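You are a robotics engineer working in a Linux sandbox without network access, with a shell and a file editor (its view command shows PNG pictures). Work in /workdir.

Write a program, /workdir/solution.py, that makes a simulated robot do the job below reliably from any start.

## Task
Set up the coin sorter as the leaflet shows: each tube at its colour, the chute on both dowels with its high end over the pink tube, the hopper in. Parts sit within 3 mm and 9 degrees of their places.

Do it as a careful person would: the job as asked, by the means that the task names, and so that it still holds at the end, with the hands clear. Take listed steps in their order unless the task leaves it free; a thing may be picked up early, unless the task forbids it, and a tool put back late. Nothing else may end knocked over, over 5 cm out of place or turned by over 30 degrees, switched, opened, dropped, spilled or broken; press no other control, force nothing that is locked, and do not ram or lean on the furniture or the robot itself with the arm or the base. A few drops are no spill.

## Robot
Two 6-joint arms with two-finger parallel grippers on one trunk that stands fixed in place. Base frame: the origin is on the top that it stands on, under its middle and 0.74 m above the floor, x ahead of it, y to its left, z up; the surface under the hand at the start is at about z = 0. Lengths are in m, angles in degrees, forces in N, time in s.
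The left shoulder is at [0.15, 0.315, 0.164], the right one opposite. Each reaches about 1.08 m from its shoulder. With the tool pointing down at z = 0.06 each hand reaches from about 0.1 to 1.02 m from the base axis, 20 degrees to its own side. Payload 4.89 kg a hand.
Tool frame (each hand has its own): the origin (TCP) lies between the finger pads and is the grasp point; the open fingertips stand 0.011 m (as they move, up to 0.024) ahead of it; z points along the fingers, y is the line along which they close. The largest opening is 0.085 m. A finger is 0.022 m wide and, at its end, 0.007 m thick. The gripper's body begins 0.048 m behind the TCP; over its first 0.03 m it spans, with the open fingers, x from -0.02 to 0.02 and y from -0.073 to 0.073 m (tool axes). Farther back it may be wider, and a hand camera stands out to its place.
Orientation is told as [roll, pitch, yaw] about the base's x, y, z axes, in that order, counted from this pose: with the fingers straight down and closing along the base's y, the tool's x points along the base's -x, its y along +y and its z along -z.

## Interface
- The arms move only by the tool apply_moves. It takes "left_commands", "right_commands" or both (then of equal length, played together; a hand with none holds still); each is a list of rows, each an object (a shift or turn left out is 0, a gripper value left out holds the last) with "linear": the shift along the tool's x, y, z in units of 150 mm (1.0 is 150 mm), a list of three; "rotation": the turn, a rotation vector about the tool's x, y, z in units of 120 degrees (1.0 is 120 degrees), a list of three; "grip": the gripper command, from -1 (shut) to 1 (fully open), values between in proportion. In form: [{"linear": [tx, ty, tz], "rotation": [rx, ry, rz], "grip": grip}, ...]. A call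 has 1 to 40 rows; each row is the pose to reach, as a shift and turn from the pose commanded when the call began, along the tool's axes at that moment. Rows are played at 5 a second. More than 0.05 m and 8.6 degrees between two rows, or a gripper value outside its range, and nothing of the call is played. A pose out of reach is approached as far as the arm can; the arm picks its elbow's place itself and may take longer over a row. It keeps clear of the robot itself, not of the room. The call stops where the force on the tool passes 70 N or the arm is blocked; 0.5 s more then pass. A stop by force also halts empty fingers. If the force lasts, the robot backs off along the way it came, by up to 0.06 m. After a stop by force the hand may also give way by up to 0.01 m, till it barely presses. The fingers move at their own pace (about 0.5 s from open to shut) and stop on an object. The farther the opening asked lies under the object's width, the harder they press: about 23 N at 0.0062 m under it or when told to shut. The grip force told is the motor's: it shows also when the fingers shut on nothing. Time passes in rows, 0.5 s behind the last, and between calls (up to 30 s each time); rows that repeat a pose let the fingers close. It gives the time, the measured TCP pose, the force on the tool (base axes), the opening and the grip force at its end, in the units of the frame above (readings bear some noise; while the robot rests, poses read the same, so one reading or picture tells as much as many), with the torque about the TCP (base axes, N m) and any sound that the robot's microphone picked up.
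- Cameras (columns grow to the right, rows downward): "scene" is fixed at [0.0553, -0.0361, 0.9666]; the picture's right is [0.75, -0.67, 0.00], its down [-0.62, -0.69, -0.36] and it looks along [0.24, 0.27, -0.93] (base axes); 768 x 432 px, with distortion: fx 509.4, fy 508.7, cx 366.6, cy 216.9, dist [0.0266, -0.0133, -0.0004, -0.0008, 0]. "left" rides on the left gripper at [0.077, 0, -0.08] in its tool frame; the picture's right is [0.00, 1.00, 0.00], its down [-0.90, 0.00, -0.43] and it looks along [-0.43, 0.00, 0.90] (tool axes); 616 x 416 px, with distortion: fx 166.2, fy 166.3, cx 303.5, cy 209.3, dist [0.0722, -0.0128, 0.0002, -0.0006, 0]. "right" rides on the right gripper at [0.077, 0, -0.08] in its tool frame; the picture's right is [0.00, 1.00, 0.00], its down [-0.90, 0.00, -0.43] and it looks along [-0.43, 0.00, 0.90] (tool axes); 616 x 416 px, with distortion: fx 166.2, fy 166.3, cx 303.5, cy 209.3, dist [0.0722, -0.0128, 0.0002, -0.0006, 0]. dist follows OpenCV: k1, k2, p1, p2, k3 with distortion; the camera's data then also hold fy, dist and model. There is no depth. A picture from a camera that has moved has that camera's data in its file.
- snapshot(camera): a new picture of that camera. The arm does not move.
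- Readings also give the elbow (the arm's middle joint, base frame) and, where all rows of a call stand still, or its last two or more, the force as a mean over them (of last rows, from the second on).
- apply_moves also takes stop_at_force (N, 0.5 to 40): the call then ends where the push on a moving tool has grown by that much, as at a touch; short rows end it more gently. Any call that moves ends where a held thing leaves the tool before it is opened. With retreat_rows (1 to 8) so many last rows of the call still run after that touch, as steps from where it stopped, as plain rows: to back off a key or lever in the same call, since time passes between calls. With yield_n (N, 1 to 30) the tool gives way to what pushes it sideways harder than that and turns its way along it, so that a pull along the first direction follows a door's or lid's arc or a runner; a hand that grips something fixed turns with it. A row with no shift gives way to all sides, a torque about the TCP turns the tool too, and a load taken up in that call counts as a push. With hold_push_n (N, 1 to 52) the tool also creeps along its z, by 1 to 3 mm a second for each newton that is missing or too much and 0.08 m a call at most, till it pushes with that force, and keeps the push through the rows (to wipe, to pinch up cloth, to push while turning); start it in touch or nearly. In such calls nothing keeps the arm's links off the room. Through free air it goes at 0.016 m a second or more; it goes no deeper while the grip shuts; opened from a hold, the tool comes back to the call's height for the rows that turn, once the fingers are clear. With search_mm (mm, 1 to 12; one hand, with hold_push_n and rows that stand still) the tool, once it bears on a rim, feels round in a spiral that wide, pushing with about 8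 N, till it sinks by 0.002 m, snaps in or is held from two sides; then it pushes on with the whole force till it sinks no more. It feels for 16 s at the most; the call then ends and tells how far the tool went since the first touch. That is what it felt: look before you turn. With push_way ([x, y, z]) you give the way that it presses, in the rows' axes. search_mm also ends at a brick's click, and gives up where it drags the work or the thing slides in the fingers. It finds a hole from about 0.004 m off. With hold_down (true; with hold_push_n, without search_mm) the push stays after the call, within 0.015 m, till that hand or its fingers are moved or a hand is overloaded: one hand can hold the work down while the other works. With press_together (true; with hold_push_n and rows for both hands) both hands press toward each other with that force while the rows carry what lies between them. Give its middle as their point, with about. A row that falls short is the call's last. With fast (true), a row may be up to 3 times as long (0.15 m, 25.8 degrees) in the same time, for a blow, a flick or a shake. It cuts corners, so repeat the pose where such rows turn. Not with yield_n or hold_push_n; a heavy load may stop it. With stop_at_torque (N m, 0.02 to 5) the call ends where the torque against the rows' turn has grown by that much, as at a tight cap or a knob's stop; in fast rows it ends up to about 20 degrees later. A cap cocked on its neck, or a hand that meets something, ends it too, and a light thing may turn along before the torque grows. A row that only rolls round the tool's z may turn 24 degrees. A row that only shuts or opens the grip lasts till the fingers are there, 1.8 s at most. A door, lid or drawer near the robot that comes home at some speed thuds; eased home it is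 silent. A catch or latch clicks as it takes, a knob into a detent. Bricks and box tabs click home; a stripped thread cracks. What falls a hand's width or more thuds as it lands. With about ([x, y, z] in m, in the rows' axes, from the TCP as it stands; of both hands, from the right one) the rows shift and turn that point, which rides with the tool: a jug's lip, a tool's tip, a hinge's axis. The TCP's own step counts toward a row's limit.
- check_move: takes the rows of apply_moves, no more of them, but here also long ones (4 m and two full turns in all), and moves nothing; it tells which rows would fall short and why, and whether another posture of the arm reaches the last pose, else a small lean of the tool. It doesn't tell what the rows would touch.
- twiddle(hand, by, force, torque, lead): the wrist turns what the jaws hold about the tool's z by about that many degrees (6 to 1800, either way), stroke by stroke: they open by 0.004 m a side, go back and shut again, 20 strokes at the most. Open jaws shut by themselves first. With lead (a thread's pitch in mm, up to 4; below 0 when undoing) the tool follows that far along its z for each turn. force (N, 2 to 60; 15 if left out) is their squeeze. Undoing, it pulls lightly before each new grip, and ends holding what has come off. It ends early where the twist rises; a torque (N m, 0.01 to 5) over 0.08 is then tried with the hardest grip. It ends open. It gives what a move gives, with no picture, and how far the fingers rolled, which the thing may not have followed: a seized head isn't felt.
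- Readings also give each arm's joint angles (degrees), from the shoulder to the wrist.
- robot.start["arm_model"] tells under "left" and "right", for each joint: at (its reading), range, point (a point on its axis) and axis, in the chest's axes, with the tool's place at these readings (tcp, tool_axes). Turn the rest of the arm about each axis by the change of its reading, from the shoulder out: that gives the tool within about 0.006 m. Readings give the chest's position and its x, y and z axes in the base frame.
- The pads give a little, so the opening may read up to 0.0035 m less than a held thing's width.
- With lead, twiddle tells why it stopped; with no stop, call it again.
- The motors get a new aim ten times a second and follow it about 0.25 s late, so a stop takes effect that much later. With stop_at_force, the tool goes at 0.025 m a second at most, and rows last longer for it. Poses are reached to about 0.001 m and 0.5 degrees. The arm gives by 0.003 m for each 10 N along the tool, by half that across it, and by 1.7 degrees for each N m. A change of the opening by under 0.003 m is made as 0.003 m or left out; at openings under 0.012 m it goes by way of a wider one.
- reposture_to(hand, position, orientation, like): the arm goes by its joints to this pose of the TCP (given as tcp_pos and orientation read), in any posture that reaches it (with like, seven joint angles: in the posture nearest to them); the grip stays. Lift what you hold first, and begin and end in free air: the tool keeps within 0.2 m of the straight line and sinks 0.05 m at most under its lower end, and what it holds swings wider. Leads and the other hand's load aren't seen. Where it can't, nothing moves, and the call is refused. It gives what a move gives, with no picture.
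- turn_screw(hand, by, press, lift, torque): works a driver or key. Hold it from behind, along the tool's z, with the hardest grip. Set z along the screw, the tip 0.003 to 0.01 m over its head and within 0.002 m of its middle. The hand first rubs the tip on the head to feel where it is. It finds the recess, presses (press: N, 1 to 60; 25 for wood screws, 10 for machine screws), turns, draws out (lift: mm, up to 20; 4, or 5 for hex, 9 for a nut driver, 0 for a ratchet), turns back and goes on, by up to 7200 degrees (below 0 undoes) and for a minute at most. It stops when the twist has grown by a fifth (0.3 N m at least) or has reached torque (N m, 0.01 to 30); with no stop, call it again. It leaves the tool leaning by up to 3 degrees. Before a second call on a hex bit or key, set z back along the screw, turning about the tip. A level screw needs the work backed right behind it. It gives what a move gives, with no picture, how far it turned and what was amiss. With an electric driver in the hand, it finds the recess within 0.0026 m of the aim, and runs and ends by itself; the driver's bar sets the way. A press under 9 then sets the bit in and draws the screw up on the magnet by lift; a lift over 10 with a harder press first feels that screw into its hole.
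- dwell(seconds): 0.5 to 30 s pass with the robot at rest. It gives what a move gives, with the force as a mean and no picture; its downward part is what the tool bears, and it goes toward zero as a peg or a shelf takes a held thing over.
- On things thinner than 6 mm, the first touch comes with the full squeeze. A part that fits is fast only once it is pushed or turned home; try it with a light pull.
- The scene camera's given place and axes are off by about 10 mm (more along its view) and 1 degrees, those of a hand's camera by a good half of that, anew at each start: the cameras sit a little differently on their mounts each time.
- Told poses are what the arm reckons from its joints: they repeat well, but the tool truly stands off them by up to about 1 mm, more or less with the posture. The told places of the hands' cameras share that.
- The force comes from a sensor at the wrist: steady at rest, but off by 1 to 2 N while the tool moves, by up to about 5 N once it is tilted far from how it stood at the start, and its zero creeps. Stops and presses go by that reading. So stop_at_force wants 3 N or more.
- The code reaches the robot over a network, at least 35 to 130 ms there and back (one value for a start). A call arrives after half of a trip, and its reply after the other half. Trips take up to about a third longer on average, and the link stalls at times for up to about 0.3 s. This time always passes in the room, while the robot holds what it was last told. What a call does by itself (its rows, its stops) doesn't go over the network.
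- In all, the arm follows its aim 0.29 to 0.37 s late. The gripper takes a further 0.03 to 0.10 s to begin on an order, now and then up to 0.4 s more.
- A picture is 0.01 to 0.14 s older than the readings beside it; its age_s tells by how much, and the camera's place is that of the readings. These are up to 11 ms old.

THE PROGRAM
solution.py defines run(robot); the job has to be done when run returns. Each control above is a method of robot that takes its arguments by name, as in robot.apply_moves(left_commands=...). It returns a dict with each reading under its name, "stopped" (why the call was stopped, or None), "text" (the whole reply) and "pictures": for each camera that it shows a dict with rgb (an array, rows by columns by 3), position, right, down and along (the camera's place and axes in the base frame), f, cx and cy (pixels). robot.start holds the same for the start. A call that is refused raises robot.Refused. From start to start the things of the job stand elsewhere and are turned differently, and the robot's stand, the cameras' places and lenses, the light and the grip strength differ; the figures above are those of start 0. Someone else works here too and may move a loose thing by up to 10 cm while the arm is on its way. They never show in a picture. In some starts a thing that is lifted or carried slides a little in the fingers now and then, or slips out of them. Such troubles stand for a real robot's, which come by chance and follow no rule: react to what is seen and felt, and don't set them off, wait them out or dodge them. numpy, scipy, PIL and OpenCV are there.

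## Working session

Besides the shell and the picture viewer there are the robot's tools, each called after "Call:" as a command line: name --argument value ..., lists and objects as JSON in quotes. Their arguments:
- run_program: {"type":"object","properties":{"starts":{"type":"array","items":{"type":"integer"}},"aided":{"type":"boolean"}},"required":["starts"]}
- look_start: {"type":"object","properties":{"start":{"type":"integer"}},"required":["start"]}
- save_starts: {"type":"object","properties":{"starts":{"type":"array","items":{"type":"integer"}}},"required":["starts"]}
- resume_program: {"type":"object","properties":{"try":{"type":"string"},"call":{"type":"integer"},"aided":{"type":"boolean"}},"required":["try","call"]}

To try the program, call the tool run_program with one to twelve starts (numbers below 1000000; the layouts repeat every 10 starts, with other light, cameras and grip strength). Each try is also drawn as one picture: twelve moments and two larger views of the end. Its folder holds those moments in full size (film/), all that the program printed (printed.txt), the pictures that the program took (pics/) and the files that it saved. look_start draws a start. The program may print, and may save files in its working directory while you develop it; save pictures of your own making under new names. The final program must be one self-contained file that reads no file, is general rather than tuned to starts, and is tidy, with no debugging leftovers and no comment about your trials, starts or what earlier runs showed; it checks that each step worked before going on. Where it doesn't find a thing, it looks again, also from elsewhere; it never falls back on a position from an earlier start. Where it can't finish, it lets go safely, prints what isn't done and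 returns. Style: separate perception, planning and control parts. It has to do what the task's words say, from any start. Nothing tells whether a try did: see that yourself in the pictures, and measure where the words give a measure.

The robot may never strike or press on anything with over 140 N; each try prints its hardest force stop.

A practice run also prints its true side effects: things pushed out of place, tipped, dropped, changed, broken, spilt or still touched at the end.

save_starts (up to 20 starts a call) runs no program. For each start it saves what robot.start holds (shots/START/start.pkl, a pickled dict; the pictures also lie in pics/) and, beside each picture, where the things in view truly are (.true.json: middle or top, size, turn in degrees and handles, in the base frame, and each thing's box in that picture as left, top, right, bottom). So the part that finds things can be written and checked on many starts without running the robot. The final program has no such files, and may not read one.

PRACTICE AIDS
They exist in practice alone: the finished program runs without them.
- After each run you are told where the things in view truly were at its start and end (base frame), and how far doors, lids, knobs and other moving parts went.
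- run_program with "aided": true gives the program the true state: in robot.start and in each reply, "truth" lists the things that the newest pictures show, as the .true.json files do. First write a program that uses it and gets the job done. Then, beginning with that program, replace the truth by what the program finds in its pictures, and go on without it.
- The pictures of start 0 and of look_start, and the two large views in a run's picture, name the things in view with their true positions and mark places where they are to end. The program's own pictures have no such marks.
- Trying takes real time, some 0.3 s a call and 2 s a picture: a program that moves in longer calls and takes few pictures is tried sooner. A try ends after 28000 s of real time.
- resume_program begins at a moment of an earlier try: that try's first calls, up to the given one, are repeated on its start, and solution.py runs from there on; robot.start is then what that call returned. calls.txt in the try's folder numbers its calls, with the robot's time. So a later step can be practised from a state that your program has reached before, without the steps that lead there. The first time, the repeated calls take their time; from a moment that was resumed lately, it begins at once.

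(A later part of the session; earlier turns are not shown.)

```bash
cd /workdir; cat src/c_perception.py
```

```text
# ======================================================================================
# Perception
# ======================================================================================

Sighting = namedtuple("Sighting", "pose colour support")

# How far a fit may leave its first guess: shifts and turns along the axes of its pivot.
STANDING = np.array([0.01, 0.01, 0.0004, 0.1, 0.1, 8.0])
LOOSE = np.array([0.01, 0.01, 0.004, 6.0, 6.0, 15.0])
PINCHED = np.array([0.006, 0.0005, 0.006, 0.4, 10.0, 0.4])
MOUNTING = np.array([0.006, 0.006, 0.009, 0.8, 0.8, 0.8])

# Colours as log(red / green) and log(blue / green): the palest and the deepest shade, and a spread.
SHADES = {"pink": ((0.36, 0.15), (0.78, 0.31), 0.075), "yellow": ((0.13, -0.48), (0.27, -1.35), 0.075),
          "green": ((-0.21, -0.14), (-0.58, -0.32), 0.08), "blue": ((-0.16, 0.17), (-0.52, 0.31), 0.06),
          "purple": ((0.14, 0.30), (0.36, 0.60), 0.08), "table": ((0.19, -0.09), (0.31, -0.21), 0.04),
          "wood": ((0.11, -0.18), (0.18, -0.27), 0.04), "card": ((0.30, -0.30), (0.42, -0.46), 0.05),
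          "grey": ((0.01, 0.02), (0.06, -0.03), 0.045)}
COMMONEST_SHADES = np.array([(0.27, -0.17), (0.15, -0.22), (0.05, -0.02)])
WORK_AREA = np.array([(-0.03, -0.45), (0.66, 0.98)])


def told_pose(picture):
    axes = np.column_stack([picture["right"], picture["down"], picture["along"]])
    return frame(Rotation.from_matrix(axes).as_matrix(), picture["position"])


def sample(image, pixels, method=cv2.INTER_LINEAR):
    """The image's values at an array of pixels with two leading axes."""
    return cv2.remap(image, pixels.astype(np.float32), None, method, borderMode=cv2.BORDER_REPLICATE)


def chroma_of(image):
    logs = np.log(image + 6)
    return logs[..., ::2] - logs[..., 1:2]


def likeness(chroma, palest, deepest, spread):
    span = np.subtract(deepest, palest, dtype=np.float32)
    offset = chroma - np.float32(palest)
    offset -= np.clip(offset @ span / (span @ span), 0, 1)[..., None] * span
    return np.exp(-0.5 * (offset[..., 0] ** 2 + offset[..., 1] ** 2) / spread ** 2)


class Camera:
    """What has been learnt about one hand's camera: how it truly sits, and its colour cast."""

    def __init__(self):
        self.correction = np.eye(4)
        self.is_calibrated = False
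        self.cast = None

    def balance(self, image):
        """Finds the cast at which a view of the table shows most table top, light wood and white."""
        pixels = image[::4, ::4].reshape(-1, 3)
        chroma = chroma_of(pixels[(pixels.mean(1) > 45) & (pixels.max(1) < 245)])
        casts = grid(*[np.arange(-0.2, 0.2, 0.008)] * 2, 0)[:, :2]
        counts = np.histogram2d(*chroma.T, 200, [(-0.8, 0.8)] * 2)[0]
        cells = ((casts[:, None] + COMMONEST_SHADES + 0.8) / 0.008).astype(int)
        density = cv2.GaussianBlur(counts, (0, 0), 2)[cells[..., 0], cells[..., 1]]
        self.cast = np.float32(casts[np.argmax(np.log(density + 1).sum(1))])


class View:
    """One picture, with the geometry to project into it."""

    def __init__(self, picture, camera, opening, robot_solids=()):
        self.camera, self.opening, self.told = camera, opening, told_pose(picture)
        self.tool = self.told @ invert(CAMERA_MOUNT)
        self.image = cv2.GaussianBlur(picture["rgb"].astype(np.float32), (0, 0), 0.6)
        if camera.cast is None:
            camera.balance(self.image)
        self.lens = np.array([[picture["f"], 0, picture["cx"]], [0, picture["fy"], picture["cy"]], [0, 0, 1]])
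        self.distortion = np.array(picture["dist"], float)
        self.robot_solids = [solid.at(self.tool) for solid in gripper_solids(round(opening, 3))] + list(robot_solids)

    @property
    def pose(self):
        return self.told @ self.camera.correction

    @property
    def eye(self):
        return place_of(self.pose)

    def project(self, points):
        """Pixels of the points, and whether they fall inside the picture."""
        x, y, z = np.moveaxis((points - self.eye) @ self.pose[:3, :3], -1, 0)
        x, y = x / np.maximum(z, 0.01), y / np.maximum(z, 0.01)
        square = np.minimum(x * x + y * y, 5.5)
        k1, k2, p1, p2, _ = self.distortion
        scale = 1 + square * (k1 + k2 * square) + 2 * (p1 * y + p2 * x)
        u = self.lens[0, 0] * (x * scale + p2 * square) + self.lens[0, 2]
        v = self.lens[1, 1] * (y * scale + p1 * square) + self.lens[1, 2]
        height, width = self.image.shape[:2]
        return np.stack([u, v], -1), (z > 0.02) & (u > 2) & (u < width - 3) & (v > 2) & (v < height - 3)

    def rays(self, pixels):
        flat = cv2.undistortPoints(np.asarray(pixels, float).reshape(-1, 1, 2), self.lens, self.distortion)[:, 0]
        return unit(np.c_[flat, np.ones(len(flat))]) @ self.pose[:3, :3].T

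    @cached_property
    def robot_depth(self):
        """How far each ray goes before it meets the robot, for every third pixel."""
        rows, columns = np.mgrid[1:self.image.shape[0] + 1:3, 1:self.image.shape[1] + 1:3]
        rays = self.rays(np.stack([columns, rows], -1))
        depth = np.full(len(rays), np.inf)
        for solid in self.robot_solids:
            toward = solid.corners - self.eye
            near = rays @ unit(toward.mean(0)) > min((unit(toward) @ unit(toward.mean(0))).min(), 1) - 0.03
            depth[near] = np.minimum(depth[near], solid.entry(self.eye, rays[near], 0.002))
        return depth.reshape(rows.shape)

    def locate(self, points):
        """Pixels of the points, and whether they are in the picture and not behind the robot."""
        pixels, inside = self.project(points)
        cells = (pixels * inside[..., None] + 0.5).astype(int) // 3
        return pixels, inside & (length(points - self.eye) < self.robot_depth[cells[..., 1], cells[..., 0]])

    @cached_property
    def tones(self):
        """One map for each colour: how well the pixels match it, from 0 to 255."""
        chroma, brightness = chroma_of(self.image) - self.camera.cast, self.image.mean(-1)
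        lit = np.clip((brightness - 8) / 14, 0, 1)
        maps = {tone: lit * likeness(chroma, *SHADES[tone]) for tone in SHADES}
        maps["grey"] *= np.clip((brightness - 30) / 30, 0, 1)
        return np.array([np.uint8(255 * maps[tone]) for tone in TONES[:len(SHADES)]])

    def shows(self, tones, threshold):
        """The mask of the pixels that match one of the colours."""
        return self.tones[[TONES.index(tone) for tone in tones]].max(0) > 255 * threshold


def find_edges(view, pixels, normals, tones, reach):
    """For each pixel, the offset along its normal of the likeliest edge, and how clear that is."""
    steps = np.arange(-np.ceil(reach.max()) - 2.5, np.ceil(reach.max()) + 2.6, 0.5)
    track = pixels[:, None] + steps[:, None] * normals[:, None]
    sideways = normals[:, None, ::-1] * (1, -1)
    profile = sum(sample(view.image, track + side * sideways, cv2.INTER_CUBIC) for side in (-1, 0, 1)) / 3
    light = profile.mean(-1)
    response = length(profile[:, 4:-2] - profile[:, 2:-4]) / np.sqrt(3)
    ridge = tones == TONES.index("ridge")
    response[ridge] = np.minimum(light[:, 3:-3] - light[:, 6:], light[:, 3:-3] - light[:, :-6])[ridge] * 0.2
    response[ridge] += (0.8 * light[:, 3:-3] - 0.4 * (light[:, 6:] + light[:, :-6]))[ridge]
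    clarity = np.clip(response / (3 + 0.07 * light[:, 3:-3]) - 0.4, 0, 1.5)
    for tone in set(tones) - {TONES.index("any"), TONES.index("ridge")}:
        if TONES[tone] in SHADES:
            values = sample(view.tones[tone], track[tones == tone]) / 255
        else:
            values = np.log(np.abs(light[tones == tone]) + 12) * (1 if TONES[tone] == "light" else -1)
        clarity[tones == tone] *= np.clip(0.25 + 5 * (values[:, 6:] - values[:, :-6]), 0, 1)
    before, here, after = response[:, :-2], response[:, 1:-1], response[:, 2:]
    offsets = steps[4:-4] + 0.25 * (before - after) / np.minimum(before - 2 * here + after, -1e-6)
    clarity = clarity[:, 1:-1] * (here >= before) * (here > after) * (np.abs(offsets) < 1.3 * reach[:, None])
    best = np.arange(len(pixels)), np.argmax(clarity * np.exp(-np.square(steps[4:-4] / reach[:, None])), 1)
    return offsets[best], np.minimum(clarity[best], 1)


def edge_errors(shape, pose, view, others, reach):
    """Visible outline points, the gradient of their offset in pixels, that offset and its weight."""
    pose = shape.facing(pose, view.eye)
    eye = carry(invert(pose), view.eye)
    edges = shape.outline(eye)
    points, along, inward, tones = moved_edges(pose, edges)
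    pixels, seen = view.locate(points)
    seen &= ~hidden(shape.walls, eye, edges.points + 0.002 * unit(eye - edges.points), -0.0002)
    seen &= ~hidden(others, view.eye, points + 0.004 * unit(view.eye - points), 0.0005)
    if seen.sum() < 4:
        return None
    points, along, inward, tones, pixels = (values[seen] for values in (points, along, inward, tones, pixels))
    slopes = (view.project(points[:, None] + 1e-5 * np.eye(3))[0] - pixels[:, None]) / 1e-5
    normals = unit(np.einsum("nij,ni->nj", slopes, along))[:, ::-1] * (1, -1)
    gradients = np.einsum("nij,nj->ni", slopes, normals)
    flip = np.where(dot(gradients, inward) < 0, -1, 1)[:, None]
    reach = np.clip(reach * length(gradients), 1.3, 12)
    offsets, clarity = find_edges(view, pixels, normals * flip, tones, reach)
    return points, gradients * flip, offsets, clarity / (1 + np.square(3 * offsets / reach))


def leverage(pivot, points, gradients):
    """How offsets change with a small shift and turn of the points about the pivot."""
    points, gradients = carry(invert(pivot), points), gradients @ pivot[:3, :3]
    return np.c_[gradients, np.radians(np.cross(points, gradients))]


def fit(shape, pose, views, slack, others=(), pivot=None, reach=0.006, calibrate=False):
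    """Moves a pose till the shape's outline lies on the pictures' edges.

    Gives the pose and the share of the outline that was found. With `calibrate` the camera's
    place on the hand is fitted along with it.
    """
    pivot = shift(*carry(pose, shape.middle)) if pivot is None else pivot
    camera, total, support = views[0].camera, np.zeros(6), 0.0
    for scale in (1, 0.8, 0.6, 0.4, 0.25, 0.15, 0.1, 0.1):
        measured = [(view, edge_errors(shape, pose, view, others, scale * reach)) for view in views]
        measured = [(view, *errors) for view, errors in measured if errors]
        if not measured:
            return pose, 0.0
        rates = np.vstack([np.c_[leverage(pivot, points, gradients), -leverage(view.pose, points, gradients)]
                           for view, points, gradients, _, _ in measured])
        offsets, weights = (np.concatenate([entry[i] for entry in measured]) for i in (3, 4))
        stiffness = np.r_[slack, MOUNTING * (1 if calibrate else 1e-4)] ** -2.0
        pull = stiffness * np.r_[total, step_of(camera.correction) * calibrate]
        weighted = rates.T * weights / (0.5 + scale) ** 2
        step = np.linalg.solve(weighted @ rates + np.diag(stiffness), weighted @ offsets - pull)
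        pose, total = pivot @ motion(step[:6]) @ invert(pivot) @ pose, total + step[:6]
        support = weights.sum() / (len(weights) + 8)
        if calibrate:
            camera.correction = camera.correction @ motion(step[6:])
    return pose, support


def colour_match(shape, poses, views, others=(), doubt=0.3):
    """For each pose, how well the pictures show the shape's colours there and not around it.

    A coloured patch that no picture shows counts as a match of `doubt`.
    """
    if len(poses) > 1200:
        return np.concatenate([colour_match(shape, half, views, others, doubt) for half in np.array_split(poses, 2)])
    points = np.vstack([patch.points for patch in shape.patches])
    member = np.repeat(np.eye(len(shape.patches)), [len(patch.points) for patch in shape.patches], 0)
    tones, wanted, weights = np.array([(TONES.index(p.tone), p.wanted, p.weight) for p in shape.patches]).T
    hits, counts = np.zeros((2, len(poses), len(weights)))
    for view in views:
        facing = shape.facing(poses, view.eye)
        places = carry(facing, points)
        pixels, seen = view.locate(places)
        eyes = carry(invert(facing), view.eye[None])
        seen &= ~hidden(shape.walls, eyes, points + 0.002 * unit(eyes - points), -0.0003)
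        seen &= ~hidden(others, view.eye, places + 0.004 * unit(view.eye - places))
        columns, rows = np.moveaxis((pixels * seen[..., None] + 0.5).astype(int), -1, 0)
        trust = seen * np.minimum(0.35 / length(places - view.eye), 1.5) ** 2
        hits += (trust * view.tones[(member @ tones).astype(int), rows, columns]) @ member / 255
        counts += trust @ member
    shares = (np.where(wanted, hits, counts - hits) + 0.2 * np.where(wanted, doubt, 0.75)) / (counts + 0.2)
    return np.exp(np.log(0.05 + 0.95 * shares) @ weights / weights.sum())


def room_round(points, solids):
    """How far points are from the nearest of the solids."""
    return np.min([np.full(points.shape[:-1], np.inf)] + [solid.distance(points) for solid in solids], 0)


def guesses(shape, views, others, area, rests, askew, random):
    """Poses in the area that put one of the shape's coloured spots on a pixel of that colour.

    They are poses of rest or, with `askew`, tilted ones at any height at which something could prop them.
    """
    patches = [patch for patch in shape.patches if patch.wanted and patch.weight >= 0.4]
    count = (5000 if shape.is_round else 16000) * (1 + askew) // (len(views) * len(patches))
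    poses = []
    for view, patch in product(views, patches):
        mask = np.float32(view.shows([patch.tone], 0.45))
        if not mask.any():
            continue
        chances = 1 / np.sqrt(cv2.blur(mask, (31, 31))[mask > 0])
        rays = view.rays(random.choice(np.argwhere(mask)[:, ::-1], 6 * count, p=chances / chances.sum()))
        tilts = motion(random.normal(size=(len(rays), 6)) * (0, 0, 0, 22, 22, 0) * askew)
        spun = turn(UP, random.uniform(0, 360, len(rays))) @ tilts @ random.choice(rests, len(rays))
        spots = np.einsum("nij,nj->ni", spun[:, :3, :3], random.choice(patch.points, len(rays))) + place_of(spun)
        heights = random.triangular(0, 0.02, 0.26, len(rays)) if askew else spots[:, 2]
        places = view.eye + rays * ((heights - view.eye[2]) / np.minimum(rays[:, 2], -1e-3))[:, None]
        placed = frame(position=places - spots) @ spun
        middles = carry(placed, shape.middle[None])[:, 0]
        usable = np.all((middles[:, :2] > area[0]) & (middles[:, :2] < area[1]), 1) & (heights < view.eye[2])
        placed, places, middles = placed[usable], places[usable], middles[usable]
        lowest = carry(placed, shape.body[0].corners)[..., 2].min(1)
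        if askew:
            usable = (lowest > -0.008) & (room_round(middles, others) < length(shape.skin - shape.middle).max())
        else:
            usable = (room_round(middles * (1, 1, 0), others) < 0.001) == (lowest > 0.002)
        usable[usable] = ~hidden(others, view.eye, places[usable] + 0.004 * UP)
        poses += list(placed[usable][:count])
    return np.array(poses)


def distinct(shape, poses, scores, count, cell):
    """The best poses, no two of which put the shape's two ends into the same cells."""
    order = np.argsort(-scores)
    ends = (0.06 * UP, 0 * UP) if shape.is_round else (0.05 * AHEAD, -0.05 * AHEAD)
    cells = carry(poses[order], ends).reshape(len(poses), -1) // cell
    return poses[order[np.sort(np.unique(cells, axis=0, return_index=True)[1])[:count]]]


def search(shape, views, others, area, rests, askew=False):
    """The best sighting of a thing that rests, or with `askew` leans, somewhere in the area; or None."""
    random = np.random.default_rng(2)
    poses = guesses(shape, views, others, area, np.array(rests), askew, random)
    if len(poses) == 0:
        return None
    freedom = np.outer((1, 60 / length(shape.skin).max()), (1, 1, 1)).ravel() * (1, 1, askew, askew, askew, 1)
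    for spread, kept in ((0.008, 120), (0.006, 80), (0.004, 60), (0.003, 40), (0.002, 40), (0.001, 30)):
        poses = distinct(shape, poses, colour_match(shape, poses, views), kept, 0.02)
        poses = np.repeat(poses, 1200 // kept, 0)
        steps = random.normal(size=(len(poses), 6)) * spread * freedom
        steps[::1200 // kept] = 0
        pivots = frame(position=carry(poses, shape.middle[None])[:, 0])
        poses = pivots @ motion(steps) @ invert(pivots) @ poses
    poses = distinct(shape, poses, colour_match(shape, poses, views), 30, 0.02)
    poses = distinct(shape, poses, colour_match(shape, poses, views, others), 24 if askew else 8, 0.02)
    sightings = [sight(shape, pose, views, others, LOOSE if askew else STANDING) for pose in poses]
    if askew:
        sightings = [sighting for sighting in sightings if is_propped(carry(sighting.pose, shape.skin), others)]
    return max(sightings, key=merit, default=None)


def is_propped(skin, others):
    return skin[:, 2].min() > -0.004 and room_round(skin, others).min() < 0.004


def sight(shape, pose, views, others, slack, pivot=None, reach=0.005):
    pose, support = fit(shape, pose, views, slack, others, pivot, reach)
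    return Sighting(pose, colour_match(shape, pose[None], views, others, 0.65)[0], support)


def merit(sighting):
    return sighting.colour * (0.3 + sighting.support) if sighting else 0.0


def around(place, reach=0.13):
    return place[:2] + np.c_[[-reach, reach]]


def exposure(shape, pose, view, others):
    """The share of the thing that a picture could show, less for a thing that is far off."""
    points = carry(pose, shape.skin[::max(len(shape.skin) // 60, 1)])
    seen = view.locate(points)[1] & ~hidden(others, view.eye, points + 0.004 * unit(view.eye - points))
    return np.mean(seen * np.minimum(0.3 / length(points - view.eye), 1) ** 2)


def votes(views, points, others, mask_of):
    """For each point, in how many views it falls on the mask, and how many show it at all."""
    hits, counts = np.zeros((2, *points.shape[:-1]))
    for view in views:
        pixels, seen = view.locate(points)
        seen[seen] = ~hidden(others, view.eye, points[seen], 0.005)
        columns, rows = np.moveaxis((pixels * seen[..., None] + 0.5).astype(int), -1, 0)
        hits, counts = hits + seen * mask_of(view)[rows, columns], counts + seen
    return hits, counts


def find_clutter(views, known):
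    """Tall columns round upright, coloured things that are no part of the job."""
    def coloured(view):
        return cv2.dilate(np.uint8(view.shows(COLOURS, 0.4)), np.ones((5, 5)))

    feet = grid(*(np.arange(low, high, 0.01) for low, high in WORK_AREA.T), 0)
    hits, counts = votes(views, feet[:, None] + grid(0, 0, np.linspace(0.055, 0.115, 5)), known, coloured)
    feet = feet[np.all((hits >= 2) & (hits > 0.75 * counts), 1) & (room_round(feet + 0.05 * UP, known) > 0.03)]
    cells = np.unique(feet[:, :2] // 0.08, axis=0, return_inverse=True)[1]
    rims = np.vstack([ring(0.018, 0, 8), ring(0.018, 0.24, 8)])[:, None]
    return [Solid(*(feet[cells == cell] + rims)) for cell in set(cells) if np.sum(cells == cell) > 1]


def find_bare_spots(views, known):
    """Places with nothing but table top and known things all round them."""
    spots = grid(*(np.arange(low + 0.1, high, 0.03) for low, high in WORK_AREA.T), 0)
    around = np.vstack([ring(0.02, 0, 8), ring(0.045, 0, 16), ring(0, 0, 1)])
    hits, counts = votes(views, spots[:, None] + around, known, lambda view: view.shows(("table", "grey"), 0.13))
    covered = room_round(spots[:, None] + around, known) < 0.025
    return spots[np.all((hits > 0.6 * counts) | covered, 1)]


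class Tracker:
    """Keeps the scene in step with what the hands' cameras show."""

    CONVINCING, PROMISING = 0.36, 0.27

    def __init__(self, scene):
        self.scene = scene

    def others(self, shape):
        return self.scene.solids(shape)

    def find(self, shape, views, area=WORK_AREA, fallen=False, bar=CONVINCING, screens=()):
        """Searches the views for a thing, leaving out what lies behind the screens; tells whether it was found."""
        others = self.scene.solids(*self.scene.riders(shape)) + list(screens)
        rests = shape.stands + shape.falls * fallen
        best = search(shape, views, others, area, rests)
        if shape in self.scene.poses:
            best = max(sight(shape, self.scene.poses[shape], views, others, STANDING), best, key=merit)
        if fallen and shape.falls and len(views) > 1:
            leaning = search(shape, views, others, area, rests, askew=True)
            best = leaning if merit(leaning) > 1.1 * merit(best) + 0.04 else best
        if merit(best) > bar:
            self.scene.put(shape, best.pose)
        return merit(best) > bar

    def confirm(self, shape, views):
        """Refines the pose of a thing that should be in the views, following it if it was moved."""
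        sighting = sight(shape, self.scene.poses[shape], views, self.others(shape), STANDING)
        area, bar = around(self.scene.middle(shape)), max(merit(sighting) + 0.08, self.CONVINCING)
        if merit(sighting) < self.CONVINCING + 0.06 and self.find(shape, views, area, True, bar):
            return True
        if merit(sighting) > self.CONVINCING:
            self.scene.put(shape, sighting.pose)
        return merit(sighting) > self.CONVINCING

    def watch(self, view, *left_out):
        """Follows loose things that the view shows to have left their places."""
        for shape, pose in list(self.scene.poses.items()):
            if shape in left_out or shape in self.scene.seated or exposure(shape, pose, view, self.others(shape)) < 0.5:
                continue
            if colour_match(shape, pose[None], [view], self.others(shape), 0.65)[0] < 0.45:
                self.find(shape, [view], around(self.scene.middle(shape)), True, 0.45)

    def calibrate(self, views):
        """Fits the camera's place on the hand to views of the base; tells whether they all agree."""
        camera, pose, others = views[0].camera, self.scene.poses[BASE], self.others(BASE)
        for _ in range(2):
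            pose = fit(BASE, pose, views, STANDING * (1, 1, 2, 1, 1, 1), others, reach=0.008, calibrate=True)[0]
        supports = [fit(BASE, pose, [view], STANDING / 100, others)[1] for view in views]
        camera.is_calibrated = min(supports) > 0.3
        if camera.is_calibrated:
            self.scene.put(BASE, pose)
        else:
            camera.correction = np.eye(4)
        return camera.is_calibrated

    def held(self, load, view):
        """The load as it now sits in the fingers, where it may have slid down or swung."""
        part, tool = load.shape.gripped(view.opening), view.tool
        kept = sight(part, tool @ load.pose, [view], (), PINCHED / 1000, tool)
        best = sight(part, kept.pose, [view], (), PINCHED, tool, 0.003)
        if best.support < 0.45:
            sweep = np.degrees(0.008 / np.abs(carry(load.pose, part.skin)).max())
            slid = [shift(z=-drop) @ tool @ turn(LEFT, sweep * steps) @ load.pose
                    for drop, steps in product((0, 0.005, 0.01, 0.016, 0.023), range(-5, 6))]
            far = max((sight(part, pose, [view], (), PINCHED, tool) for pose in slid), key=merit)
            best = far if far.support > best.support + 0.12 else best
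        has_slid = best.support > kept.support + 0.1 and merit(best) > self.CONVINCING
        self.scene.poses[load.shape] = (best if has_slid else kept).pose
        return load._replace(pose=invert(tool) @ self.scene.poses[load.shape])

    def sits(self, part, views):
        """Whether the views show the part in its seat."""
        sighting = views and sight(part, self.scene.seat(part), views, self.others(part), STANDING)
        return merit(sighting) > self.CONVINCING and self.scene.is_at_seat(part, sighting.pose)
```

```bash
cd /workdir; cat src/d_planning.py src/e_control.py
```

```text
# ======================================================================================
# Planning
# ======================================================================================

HOVER = 0.065
SURVEY_HEIGHT = 0.30
ROOMY = 0.03
SEAT_TILT, MAX_TILT = 32, 55
TABLE = Solid.box((-0.3, 1.2), both(1.2), (-0.05, 0))
MAST = [Solid.rod((0, 0, 0), (0, 0, 0.07), 0.058), Solid.box((-0.13, 0.078), both(0.03), (0.06, 0.105)),
        Solid.rod((-0.015, 0, 0.1), (-0.155, 0, 0.8), 0.028)]

# The room's walls are not looked for: the arms stay this side of the work's far edge and of their own feet.
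FENCE = [Solid.box((0.68, 1.2), both(1.2), (0, 1.2)), Solid.box(both(1.2), (-1.2, -0.57), (0, 1.2))]

Load = namedtuple("Load", "shape pose width")
Transfer = namedtuple("Transfer", "cost arm load pick place to_seat")


class Arm:
    """Kinematics of one arm in its elbow-up posture.

    The joints are: heading, shoulder, elbow, wrist pitch, wrist swing and tool roll.
    """

    UPPER, FORE, WRIST, OFFSET, HAND = 0.425, 0.392, 0.100, 0.134, 0.242
    LOW, HIGH = np.array([[-168, -92, 14, -62, 25, -173], [168, 109, 158, 269, 155, 173]])
    GIRTHS = np.array([0.08, 0.052, 0.06, 0.06, 0.072, 0.065, 0.045])
    BEADS = (3, 9, 3, 9, 3, 3, 3)

    def __init__(self, side, shoulder):
        self.side, self.shoulder = side, np.asarray(shoulder, float)
        self.sign = 1 if side == "right" else -1
        self.foot = Solid.rod(self.shoulder * (1, 1, 0), self.shoulder + 0.05 * UP, 0.075)
        self.radii = np.repeat(self.GIRTHS, self.BEADS)
        self.parked = np.array([6, -10, 80, 70, 90, 0.0] if side == "right" else [-110, -38, 104, 66, 90, 0.0])

    def plane(self, heading):
        forward = carry(turn(UP, heading), AHEAD[None])[:, 0]
        return forward, self.sign * np.cross(UP, forward)

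    def solve(self, poses):
        """Joint angles for tool poses; rows of NaN where a pose is out of reach."""
        x, z = poses[:, :3, 0], poses[:, :3, 2]
        wrist = place_of(poses) - self.HAND * z - self.shoulder
        aside = np.arcsin(np.minimum(self.OFFSET / length(wrist[:, :2]), 1))
        heading = wrap(bearing(wrist) - self.sign * np.degrees(aside))
        forward, lateral = self.plane(heading)
        slope = np.arctan2(-dot(z, forward), -z[:, 2]) + np.pi / 2
        link = np.sin(slope)[:, None] * forward + np.cos(slope)[:, None] * UP
        out, high = dot(wrist - self.WRIST * link, forward), (wrist - self.WRIST * link)[:, 2]
        cosine = (out ** 2 + high ** 2 - self.UPPER ** 2 - self.FORE ** 2) / (2 * self.UPPER * self.FORE)
        elbow = np.arccos(np.clip(cosine, -1, 1))
        lift = np.arctan2(out, high) - np.arctan2(self.FORE * np.sin(elbow), self.UPPER + self.FORE * np.cos(elbow))
        roll = np.arctan2(dot(np.cross(x, link), z), -dot(link, x))
        joints = np.c_[heading, np.degrees([lift, elbow, lift + elbow + np.pi / 2 - slope]).T,
                       angle_between(z, lateral), np.degrees(roll)]
        joints[np.any((joints < self.LOW) | (joints > self.HIGH), 1) | (aside > 1.2)] = np.nan
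        return joints

    def chain(self, joints):
        """The corner points of the arm and the tool's pose for rows of joint angles."""
        forward, lateral = self.plane(joints[:, 0])
        lift, elbow, pitch, sway, roll = np.radians(joints[:, 1:].T)[..., None]

        def leaning(angle):
            return np.sin(angle) * forward + np.cos(angle) * UP

        link = leaning(lift + elbow - pitch + np.pi / 2)
        z = np.cos(sway) * lateral + np.sin(sway) * leaning(lift + elbow - pitch + np.pi)
        x = -np.cos(roll) * link - np.sin(roll) * np.cross(z, link)
        aside = self.OFFSET * lateral
        steps = [self.shoulder + 0 * z, aside, self.UPPER * leaning(lift), -aside, self.FORE * leaning(lift + elbow),
                 aside, self.WRIST * link, 0.06 * z]
        corners = np.cumsum(np.stack(steps, 1), 1)
        return corners, frame(np.stack([x, np.cross(z, x), z], -1), corners[:, 6] + self.HAND * z)

    def solids(self, joints):
        corners, tool = self.chain(joints[None])
        links = [Solid.rod(a, b + radius * unit(b - a), radius) for a, b, radius in zip(corners[0], corners[0, 1:], self.GIRTHS)]
        return [self.foot] + links, tool[0]

    def clearance(self, joints, points, obstacles):
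        """The least room, up to ROOMY, that the arm and points on its tool have on a way."""
        if np.isnan(joints).any():
            return -np.inf
        corners, tool = self.chain(joints)
        beads = np.concatenate([np.linspace(corners[:, i], corners[:, i + 1], count + 1, axis=1)[:, 1:]
                                for i, count in enumerate(self.BEADS)], 1)
        hand = carry(tool, points)
        own = length(hand[:, ::12, None] - beads[:, None, :9]) - self.radii[:9]
        room = min(ROOMY, own.min() - 0.01, self.foot.distance(hand[:, ::3]).min())
        for cloud, radii in ((hand.reshape(-1, 3), 0.0), (beads.reshape(-1, 3), np.tile(self.radii, len(joints)))):
            radii = np.broadcast_to(radii, len(cloud))
            x, y, z = cloud.T.copy()
            for solid in obstacles:
                low, high = solid.corners.min(0) - room - radii.max(), solid.corners.max(0) + room + radii.max()
                near = (z < high[2]) & (x > low[0]) & (x < high[0]) & (y > low[1]) & (y < high[1])
                if near.any():
                    room = min(room, (solid.distance(cloud[near]) - radii[near]).min())
                if room < 0:
                    return room
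        return room


def raised(pose, height):
    return shift(z=height) @ pose


def cheapest(options, count=None):
    """The feasible ones of options that begin with their cost, in its order."""
    return sorted((option for option in options if np.isfinite(option[0])), key=lambda option: option[0])[:count]


def opening_for(width):
    return round(width + 0.011, 3)


class Planner:
    """Finds ways and grasps for one arm at a time, the other one being parked."""

    def __init__(self, scene, arms):
        self.scene, self.arms = scene, arms
        self.random = np.random.default_rng(1)
        self.setbacks = []
        self.fixed = {}
        for arm, other in (arms, arms[::-1]):
            links, tool = other.solids(other.parked)
            self.fixed[arm] = [Solid.rod((0, 0, 0.02), (0, 0, -0.2), 0.09).at(tool)] + links + MAST + FENCE

    def obstacles(self, arm, *left_out):
        return self.fixed[arm] + self.scene.solids(*left_out) + self.scene.clutter

    def is_roomy(self, arm, pose):
        return arm.clearance(arm.solve(pose[None]), gripper_skin(FULL_OPENING), self.obstacles(arm)) > 0.022

    def routes(self, arm, start, goal, opening, load=None, floor=0.0):
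        """Free ways between two tool poses, as lists of poses: up, across and down, lowest first."""
        points = gripper_skin(round(opening, 3))
        if load:
            points = np.vstack([points, carry(load.pose, load.shape.skin)])
        obstacles = self.obstacles(arm, load.shape if load else None) + [TABLE]
        pitch = 0.028 if load else 0.042
        ends = [arm.clearance(arm.solve(pose[None]), points, obstacles) for pose in (start, goal)]
        if ends[1] < 0 or np.isinf(ends[0]):
            return
        lowest = max(floor, min(start[2, 3], goal[2, 3]))
        for margin, rise in product((0.02, 0.006), (0, 0.025, 0.05, 0.08, 0.12, 0.17, 0.23, 0.3)):
            first, last = (self.highest(arm, pose, lowest + rise) for pose in (start, goal))
            knots = arm.solve(np.array([first, last]))
            legs = [(straight(start, first, 0.015), ends[0]), (straight(last, goal, 0.015), ends[1])]
            if any(arm.clearance(arm.solve(leg), points, obstacles) < min(0.008, room) - 0.002 for leg, room in legs):
                continue
            room = min(margin, *(arm.clearance(knot[None], points, obstacles) for knot in knots))
            if room < max(min(margin, *ends), 0.003):
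                continue
            for vias in self.detours(arm, knots):
                joints = np.vstack([self.sweep(arm, a, b, pitch) for a, b in zip(vias, vias[1:])])
                checks = (joints[2:-3:4], margin), (joints[2:-3], margin), (joints[:2], room), (joints[-3:], room)
                if all(arm.clearance(part, points, obstacles) >= least - 0.002 for part, least in checks if len(part)):
                    yield np.concatenate([straight(start, first, pitch), [first], arm.chain(joints)[1], [last],
                                          straight(last, goal, pitch)])

    @staticmethod
    def highest(arm, pose, height):
        """The pose raised to the height, or as far toward it as the arm reaches."""
        poses = raised(pose, np.linspace(0, max(height - pose[2, 3], 0), 12))
        return poses[max(np.cumprod(~np.isnan(arm.solve(poses)[:, 0])).sum() - 1, 0)]

    def detours(self, arm, knots):
        """The direct way, ways that swing round last or first, and ways that do their turning over some place near by."""
        yield knots
        for turned, rest in (knots, knots[::-1]):
            yield np.array([knots[0], np.r_[turned[0], rest[1:]], knots[1]])
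        tools = arm.chain(knots)[1]
        for _ in range(10):
            share = self.random.uniform(0.1, 0.9)
            place = place_of(tools[0] * (1 - share) + tools[1] * share) + self.random.normal(0, 0.07, 3)
            place[2] = self.random.uniform(*sorted(tools[:, 2, 3]))
            vias = np.repeat(arm.solve((shift(*place) @ TOOL_DOWN)[None]), 2, 0)
            vias[:, 5] = knots[:, 5] + self.random.uniform(0, 0.5, 2) * (knots[::-1, 5] - knots[:, 5])
            if not np.isnan(vias).any():
                yield np.vstack([knots[0], vias, knots[1]])

    @staticmethod
    def sweep(arm, a, b, pitch):
        """Evenly spaced joint angles after a, close enough together to be played as rows."""
        poses = arm.chain(np.linspace(a, b, 30))[1]
        shifts, turns = gap(poses[:-1], poses[1:])
        count = int(np.ceil(29 * max(shifts.max() / pitch, turns.max() / 7, np.abs(b - a).max() / 232, 0.01)))
        return np.linspace(a, b, count + 1)[1:]

    @staticmethod
    def equivalents(part, pose):
        """The poses that look the same as this one; among those of a lying part, y is level in two."""
        if not part.is_round:
            return pose[None]
        if abs(pose[2, 2]) < 0.99:
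            pose = part.facing(pose, place_of(pose) + UP)
        return pose @ turn(UP, np.arange(0, 360, 15))

    def best_stance(self, arm, load, pose, max_tilt=MAX_TILT, roll=None):
        """The cheapest tool pose for holding a part at a pose, with its cost.

        A round part is best left unspun or, if a wrist roll is given, spun to suit that.
        """
        tools = self.equivalents(load.shape, pose) @ invert(load.pose)
        spins = wrap(np.arange(len(tools)) * 360 / len(tools))
        allowed = (180 - tilt_of(tools) < max_tilt) & (np.abs(tools[:, 2, 1]) < 0.3)
        if not allowed.any():
            return np.inf, None
        tools, spins = tools[allowed], spins[allowed]
        joints = np.stack([arm.solve(raised(tools, height)) for height in np.linspace(0, HOVER, 4)], 1)
        costs = (180 - tilt_of(tools)) / 12 + np.abs(spins if roll is None else joints[:, 0, 5] - roll) / 180
        costs += np.maximum(np.abs(joints[:, 0, 5]) - 150, 0) / 20 + np.maximum(joints[:, 0, 2] - 150, 0) / 8
        for setback in self.setbacks:
            distances, angles = gap(setback, tools)
            costs += 3 * (distances < 0.01) * (angles < 25)
        best, obstacles = (np.inf, None), self.obstacles(arm, load.shape)
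        for i in sorted(np.flatnonzero(~np.isnan(joints).any((1, 2))), key=costs.__getitem__):
            if costs[i] >= best[0]:
                break
            if carry(tools[i], gripper_skin(round(load.width, 3)))[:, 2].min() > 0:
                room = arm.clearance(joints[i], gripper_skin(opening_for(load.width)), obstacles)
                cost = costs[i] + 2 * (1 - room / ROOMY) ** 2 + 4 * max(1 - room / 0.008, 0)
                if room > 0.001 and cost < best[0]:
                    best = cost, tools[i]
        return best

    def can_descend(self, arm, load, pick):
        joints = arm.solve(raised(pick, np.linspace(0, HOVER, 4)))
        return arm.clearance(joints, gripper_skin(opening_for(load.width)), self.obstacles(arm, load.shape)) > 0

    def free_places(self, part, rests, near, count=12):
        """Poses in which the part would rest on bare table with room round it, the nearest first."""
        headings = np.arange(0, 1 if part.is_round and tilt_of(rests[0]) < 1 else 360, 45)
        spun = np.vstack([turn(UP, headings) @ shift(*-carry(rest, part.middle) * (1, 1, 0)) @ rest for rest in rests])
        solids = self.scene.solids(part) + self.scene.clutter + MAST + [arm.foot for arm in self.arms]
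        spots, taken, poses = self.scene.spots, [], []
        for spot in spots[np.argsort(length(spots - near))]:
            if len(taken) == count or any(length(spot - other) < 0.05 for other in taken):
                continue
            points = carry(shift(*spot) @ spun, part.skin[::7])
            room = np.min([solid.distance(points).min(1) for solid in solids], 0)
            overhang = length(points[:, :, None, :2] - spots[:, :2]).min(2).max(1)
            fitting = spun[(room > 0.03) & (overhang < 0.05)]
            taken += [spot] * min(len(fitting), 1)
            poses += list(shift(*spot) @ fitting)
        return poses

    def resting_places(self, arm, load, tool):
        """Poses on bare table at which a held part can be put down, standing if that can be done."""
        for rests in (load.shape.stands[:1], load.shape.lays):
            stances = [self.best_stance(arm, load, pose, MAX_TILT + 5) for pose in self.free_places(load.shape, rests, place_of(tool))]
            yield from (place @ load.pose for _, place in cheapest(stances, 5))

    @staticmethod
    def over(part, pose, pick):
        """The pose over a pick at which the fingers are clear of the part, wherever that may have been pushed."""
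        return raised(pick, max(HOVER, carry(pose, part.skin)[:, 2].max() + 0.035 - pick[2, 3]))

    def moves(self, part, arms):
        """Transfers for the part, best first: to its seat, else to a place from which it can be taken there.

        The search goes back from the seat: before it the part may be stood up, and before that laid in the open.
        """
        source = self.scene.poses[part]
        holds = [(arm, Load(part, invert(hold.pose), hold.width)) for arm in arms for hold in part.grasps]
        takeable = {i for i, hold in enumerate(holds) if self.best_stance(*hold, source)[1] is not None}

        def endings_at(goals, max_tilt):
            stances = [(onward, i, *self.best_stance(*hold, pose, max_tilt)) for onward, pose in goals for i, hold in enumerate(holds)]
            return cheapest([(onward + cost, i, place) for onward, i, cost, place in stances])

        def transfers(endings, to_seat):
            for cost, i, place in [ending for ending in endings if ending[1] in takeable][:10]:
                arm, load = holds[i]
                more, pick = self.best_stance(arm, load, source, roll=arm.solve(place[None])[0, 5])
                yield Transfer(cost + more + 0.8 * arms.index(arm), arm, load, pick, place, to_seat)

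        def cost_from(pose, endings):
            onward = {i: cost for cost, i, _ in endings[::-1]}
            is_source = gap(pose, source)[0] < 0.03 and angle_between(pose[:3, 2], source[:3, 2]) < 30
            return min((cost + self.best_stance(*holds[i], pose)[0] for i, cost in onward.items() if not is_source), default=np.inf)

        endings = endings_at([(0.0, self.scene.seat(part))], SEAT_TILT)
        yield from cheapest(transfers(endings, True), 6)
        for rests in (part.stands[:1], part.lays):
            stops = [(cost_from(pose, endings), pose) for pose in self.free_places(part, rests, place_of(source))]
            endings = endings_at(cheapest(stops, 16), MAX_TILT)
            yield from cheapest(transfers(endings, False), 6)


def viewpoint(place, height, heading, aside=0.0):
    """The upright tool pose whose camera looks along a heading at a place, from some way aside."""
    return shift(place[0], place[1], height) @ turn(UP, heading) @ shift(0.07 - aside) @ TOOL_DOWN


def viewpoints(place, heights, headings=(0, 90, -90, 180), aside=0.0):
    return [viewpoint(place, height, heading, aside) for height in heights for heading in headings]


def overviews(side):
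    """Views over the table from a height at which nothing stands in the way."""
    across = (-0.03, 0.13, 0.29) if side == "right" else (0.65, 0.45, 0.2)
    return [[viewpoint((x, y), SURVEY_HEIGHT, 0) for x in (0.24, 0.3)] for y in across]


def surroundings(place):
    """Views of the table in front of a place and to either side of it."""
    return [viewpoints(place[:2] + offset, (0.2, SURVEY_HEIGHT))
            for offset in ((-0.05, 0.24), (-0.2, 0.12), (-0.2, -0.05), (-0.12, -0.24))]


def lookouts(near):
    """Batches of high views: round a place, from two sides, and then of the whole table."""
    places = grid(np.arange(0.1, 0.6, 0.17), np.arange(-0.3, 0.9, 0.17), 0)[:, :2]
    places = [*(near + ring(0.08, 0, 3)[:, :2]), *sorted(places, key=lambda place: length(place - near))]
    return [[viewpoints(place, (SURVEY_HEIGHT,), headings, 0.04) for place in batch]
            for batch, headings in product((places[:7], places[7:]), ((0, 90, -90, 180), (180, -90, 90, 0)))]


def glances(place):
    """Close, slanting views of a place from three sides."""
    heights = max(place[2], 0.02) + np.array([0.1, 0.15, 0.22])
    return [viewpoints(place, heights, headings, 0.08) for headings in ((0, 30, -30), (110, 80, 150), (-110, -80, -150, 180))]


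def side_views(base):
    """Two views of the base's long side, which show the tubes under the chute."""
    across = wrap(bearing(base[:, 1]) + np.array([0, 180]))
    across = across[np.argsort(np.abs(across))]
    return [[viewpoint(carry(base, x * AHEAD), height, heading, aside)
             for heading, aside, height in product(across, (0.16, 0.12, 0.2), (0.17, 0.26))] for x in both(0.06)]


def calibration_poses(base):
    """Views of the base from all sides; each comes with higher ones to fall back on."""
    stances = [(0.06, 0, 0, 0.14), (-0.06, 180, 0, 0.14), (0, 90, 0, 0.15), (0, -90, 0, 0.15), (0, 0, 30, 0.17), (0, 180, 30, 0.17)]
    return [[base @ shift(x, 0, z + rise) @ turn(UP, heading) @ turn(LEFT, -pitch) @ TOOL_DOWN for rise in (0, 0.04, 0.08)]
            for x, heading, pitch, z in stances]


# ======================================================================================
# Control
# ======================================================================================

class Trouble(Exception):
    """A step did not work out; the job looks again and goes on from what it sees."""


class Missing(Trouble):
    """A thing has to be looked for; it was last known near `place`."""

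    def __init__(self, shape, message, place):
        super().__init__(message)
        self.shape, self.place = shape, place


class Hopeless(Exception):
    """There is nothing left to try."""


class Hand:
    """Moves one gripper and keeps track of its commanded pose, its readings and its load."""

    ROW_SHIFT, ROW_TURN, ROWS_PER_CALL = 0.15, 120.0, 22
    SQUEEZE = 0.009

    def __init__(self, robot, arm):
        self.robot, self.arm, self.side = robot, arm, arm.side
        picture = robot.start["pictures"][self.side]
        self.offset = place_of(told_pose(picture) @ invert(CAMERA_MOUNT)) - robot.start[f"{self.side}_tcp_pos"]
        self.camera = Camera()
        self.load = None
        self.read(robot.start)
        self.aim = self.pose

    def read(self, reply):
        angles = reply[f"{self.side}_orientation"]
        rotation = Rotation.from_euler("xyz", angles, degrees=True).as_matrix()
        self.pose = frame(rotation, reply[f"{self.side}_tcp_pos"] + self.offset) @ TOOL_DOWN
        self.opening = reply[f"{self.side}_gripper_width"]
        self.force = np.array(reply[f"{self.side}_contact_force"])

    def rows(self, poses):
        steps = step_of(invert(self.aim) @ np.asarray(poses))
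        for before, step in zip(steps, steps[1:]):
            if length(step[3:] - before[3:]) > 180:
                step[3:] -= 360 * unit(step[3:])
        return [{"linear": (step[:3] / self.ROW_SHIFT).tolist(), "rotation": (step[3:] / self.ROW_TURN).tolist()}
                for step in steps]

    def send(self, rows, **options):
        """Plays rows; tells whether they were stopped."""
        try:
            reply = self.robot.apply_moves(**{f"{self.side}_commands": rows}, **options)
        except self.robot.Refused as refusal:
            raise Trouble(f"the robot refused a move ({refusal})") from refusal
        self.read(reply)
        stopped = reply["stopped"] or ""
        if "measured one" in stopped:
            self.aim = self.pose
        if self.load and ("left the tool" in stopped or self.is_empty(self.load.width)):
            part, self.load = self.load.shape, None
            raise Missing(part, f"the {part.name} slipped out of the fingers", place_of(self.pose))
        return stopped

    def is_empty(self, width):
        return self.opening < width - self.SQUEEZE + 0.002

    def can_follow(self, *legs):
        picks = [np.unique(np.linspace(0, len(leg) - 1, 40 // len(legs)).round().astype(int)) for leg in legs]
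        sparse = np.concatenate([leg[chosen] for leg, chosen in zip(legs, picks)])
        try:
            return "fall short" not in self.robot.check_move(**{f"{self.side}_commands": self.rows(sparse)})["text"]
        except self.robot.Refused:
            return False

    def follow(self, poses):
        """Moves through free air and comes to rest at the last pose."""
        for part in np.array_split(poses, -(-len(poses) // self.ROWS_PER_CALL)):
            stopped = self.send(self.rows(np.concatenate([part, part[-1:], part[-1:]])))
            distance, angle = gap(part[-1], self.pose)
            if stopped or distance > 0.012 or angle > 4:
                self.aim = self.pose
                raise Trouble(f"the {self.side} hand did not get where it was sent")
            trust = 1.0 if distance > 0.0012 or angle > 0.6 else 0.6
            self.aim = part[-1] @ motion(trust * step_of(invert(part[-1]) @ self.pose))

    def go(self, pose, pitch=0.02):
        self.follow(straight(self.aim, pose, pitch, 5))

    def feel(self, pose, force, pitch=0.0015):
        """Moves toward the pose till it touches something; tells whether it did."""
        start = self.aim
        poses = straight(start, pose, max(pitch, gap(start, pose)[0] / 36))
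        stopped = self.send(self.rows(np.concatenate([poses, poses[-1:]])), stop_at_force=force)
        if "measured one" not in stopped:
            way = place_of(pose) - place_of(start)
            share = np.clip(dot(place_of(self.pose) - place_of(start), way) / dot(way, way), 0, 1) if stopped else 1
            self.aim = start @ motion(share * step_of(invert(start) @ pose))
        return bool(stopped)

    def search(self, radius, force):
        """Feels round for the hole under the load while pressing down."""
        self.send(self.rows([self.aim] * 3), hold_push_n=force, search_mm=1000 * radius,
                  push_way=(-self.aim[2, :3]).tolist())
        self.aim = self.pose

    def set_opening(self, opening):
        if abs(opening - self.opening) > 0.002:
            self.send([{"grip": float(2 * opening / FULL_OPENING - 1)}])

    def grip(self, load, pose):
        """Closes on a part that was seen at a pose; the fingers bring it to their middle."""
        self.set_opening(load.width - self.SQUEEZE)
        self.send([{}])
        if self.is_empty(load.width) or self.opening > load.width + 0.003:
            self.set_opening(opening_for(load.width))
            raise Missing(load.shape, f"the fingers did not close on the {load.shape.name}", place_of(self.pose))
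        offset = step_of(invert(self.pose) @ pose @ invert(load.pose))
        self.load = load._replace(pose=motion(offset * (1, 0, 1, 0, 1, 0)) @ load.pose)

    def release(self):
        width, self.load = self.load.width, None
        self.set_opening(opening_for(width))

    def rest(self, seconds):
        self.read(self.robot.dwell(seconds=seconds))

    def look(self, others=()):
        """A view from the hand's camera; `others` are solids that may hide things in it."""
        picture = self.robot.snapshot(camera=self.side)["pictures"][self.side]
        tool = told_pose(picture) @ invert(CAMERA_MOUNT)
        self.offset = self.offset + 0.2 * (place_of(tool) - place_of(self.pose))
        self.pose = tool
        return View(picture, self.camera, self.opening, others)


class Rig:
    """Moves the working hand about the scene while the other one is parked."""

    def __init__(self, robot, scene):
        chest, model = np.array(robot.start["chest position"]), robot.start["arm_model"]
        arms = [Arm(side, chest + model[side]["point"][0]) for side in ("left", "right")]
        self.hand, self.idle = (Hand(robot, arm) for arm in arms)
        self.scene, self.planner = scene, Planner(scene, arms)

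    @property
    def arms(self):
        """The arms whose cameras can be trusted, the working one first."""
        return [hand.arm for hand in (self.hand, self.idle) if hand.camera.is_calibrated]

    def way_to(self, goal, *onward, floor=0.0):
        """A free way to the pose which the robot can follow, and the onward legs after it; or None."""
        hand = self.hand
        ways = self.planner.routes(hand.arm, hand.aim, goal, hand.opening, hand.load, floor)
        return next((way for way in islice(ways, 4) if hand.can_follow(way, *onward)), None)

    def reach(self, goals, floor=0.0):
        """Goes to the first of the poses that it can, crossing over no lower than the floor; tells whether it did."""
        for goal in goals:
            way = self.way_to(goal, floor=floor)
            if way is not None:
                self.hand.follow(way)
                return True
        return False

    def travel(self, goal, floor=0.0):
        if not self.reach([goal], floor):
            raise Trouble(f"the {self.hand.side} hand has no free way")

    def park(self):
        self.travel(self.hand.arm.chain(self.hand.arm.parked[None])[1][0], SURVEY_HEIGHT)

    def use(self, arm):
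        """Makes this arm the working one."""
        if arm is not self.hand.arm:
            self.park()
            self.hand, self.idle = self.idle, self.hand

    def look(self):
        arm = self.hand.arm
        joints = arm.solve(self.hand.pose[None])[0]
        own = [arm.foot] if np.isnan(joints).any() else arm.solids(joints)[0][:4]
        return self.hand.look(own + MAST + self.idle.arm.solids(self.idle.arm.parked)[0])

    def tour(self, stops, floor=0.0):
        """A view from each stop that can be reached with room to spare; a stop is a list of poses to choose from."""
        views = []
        for goals in stops:
            if self.reach((goal for goal in goals if self.planner.is_roomy(self.hand.arm, goal)), floor):
                self.hand.set_opening(FULL_OPENING)
                views.append(self.look())
        return views

    def tour_with_any(self, stops):
        """The views of a tour by the first hand that gets to most of its stops."""
        views = []
        for arm in self.arms:
            if len(views) <= len(stops) / 2:
                self.use(arm)
                views += self.tour(stops)
        return views
```

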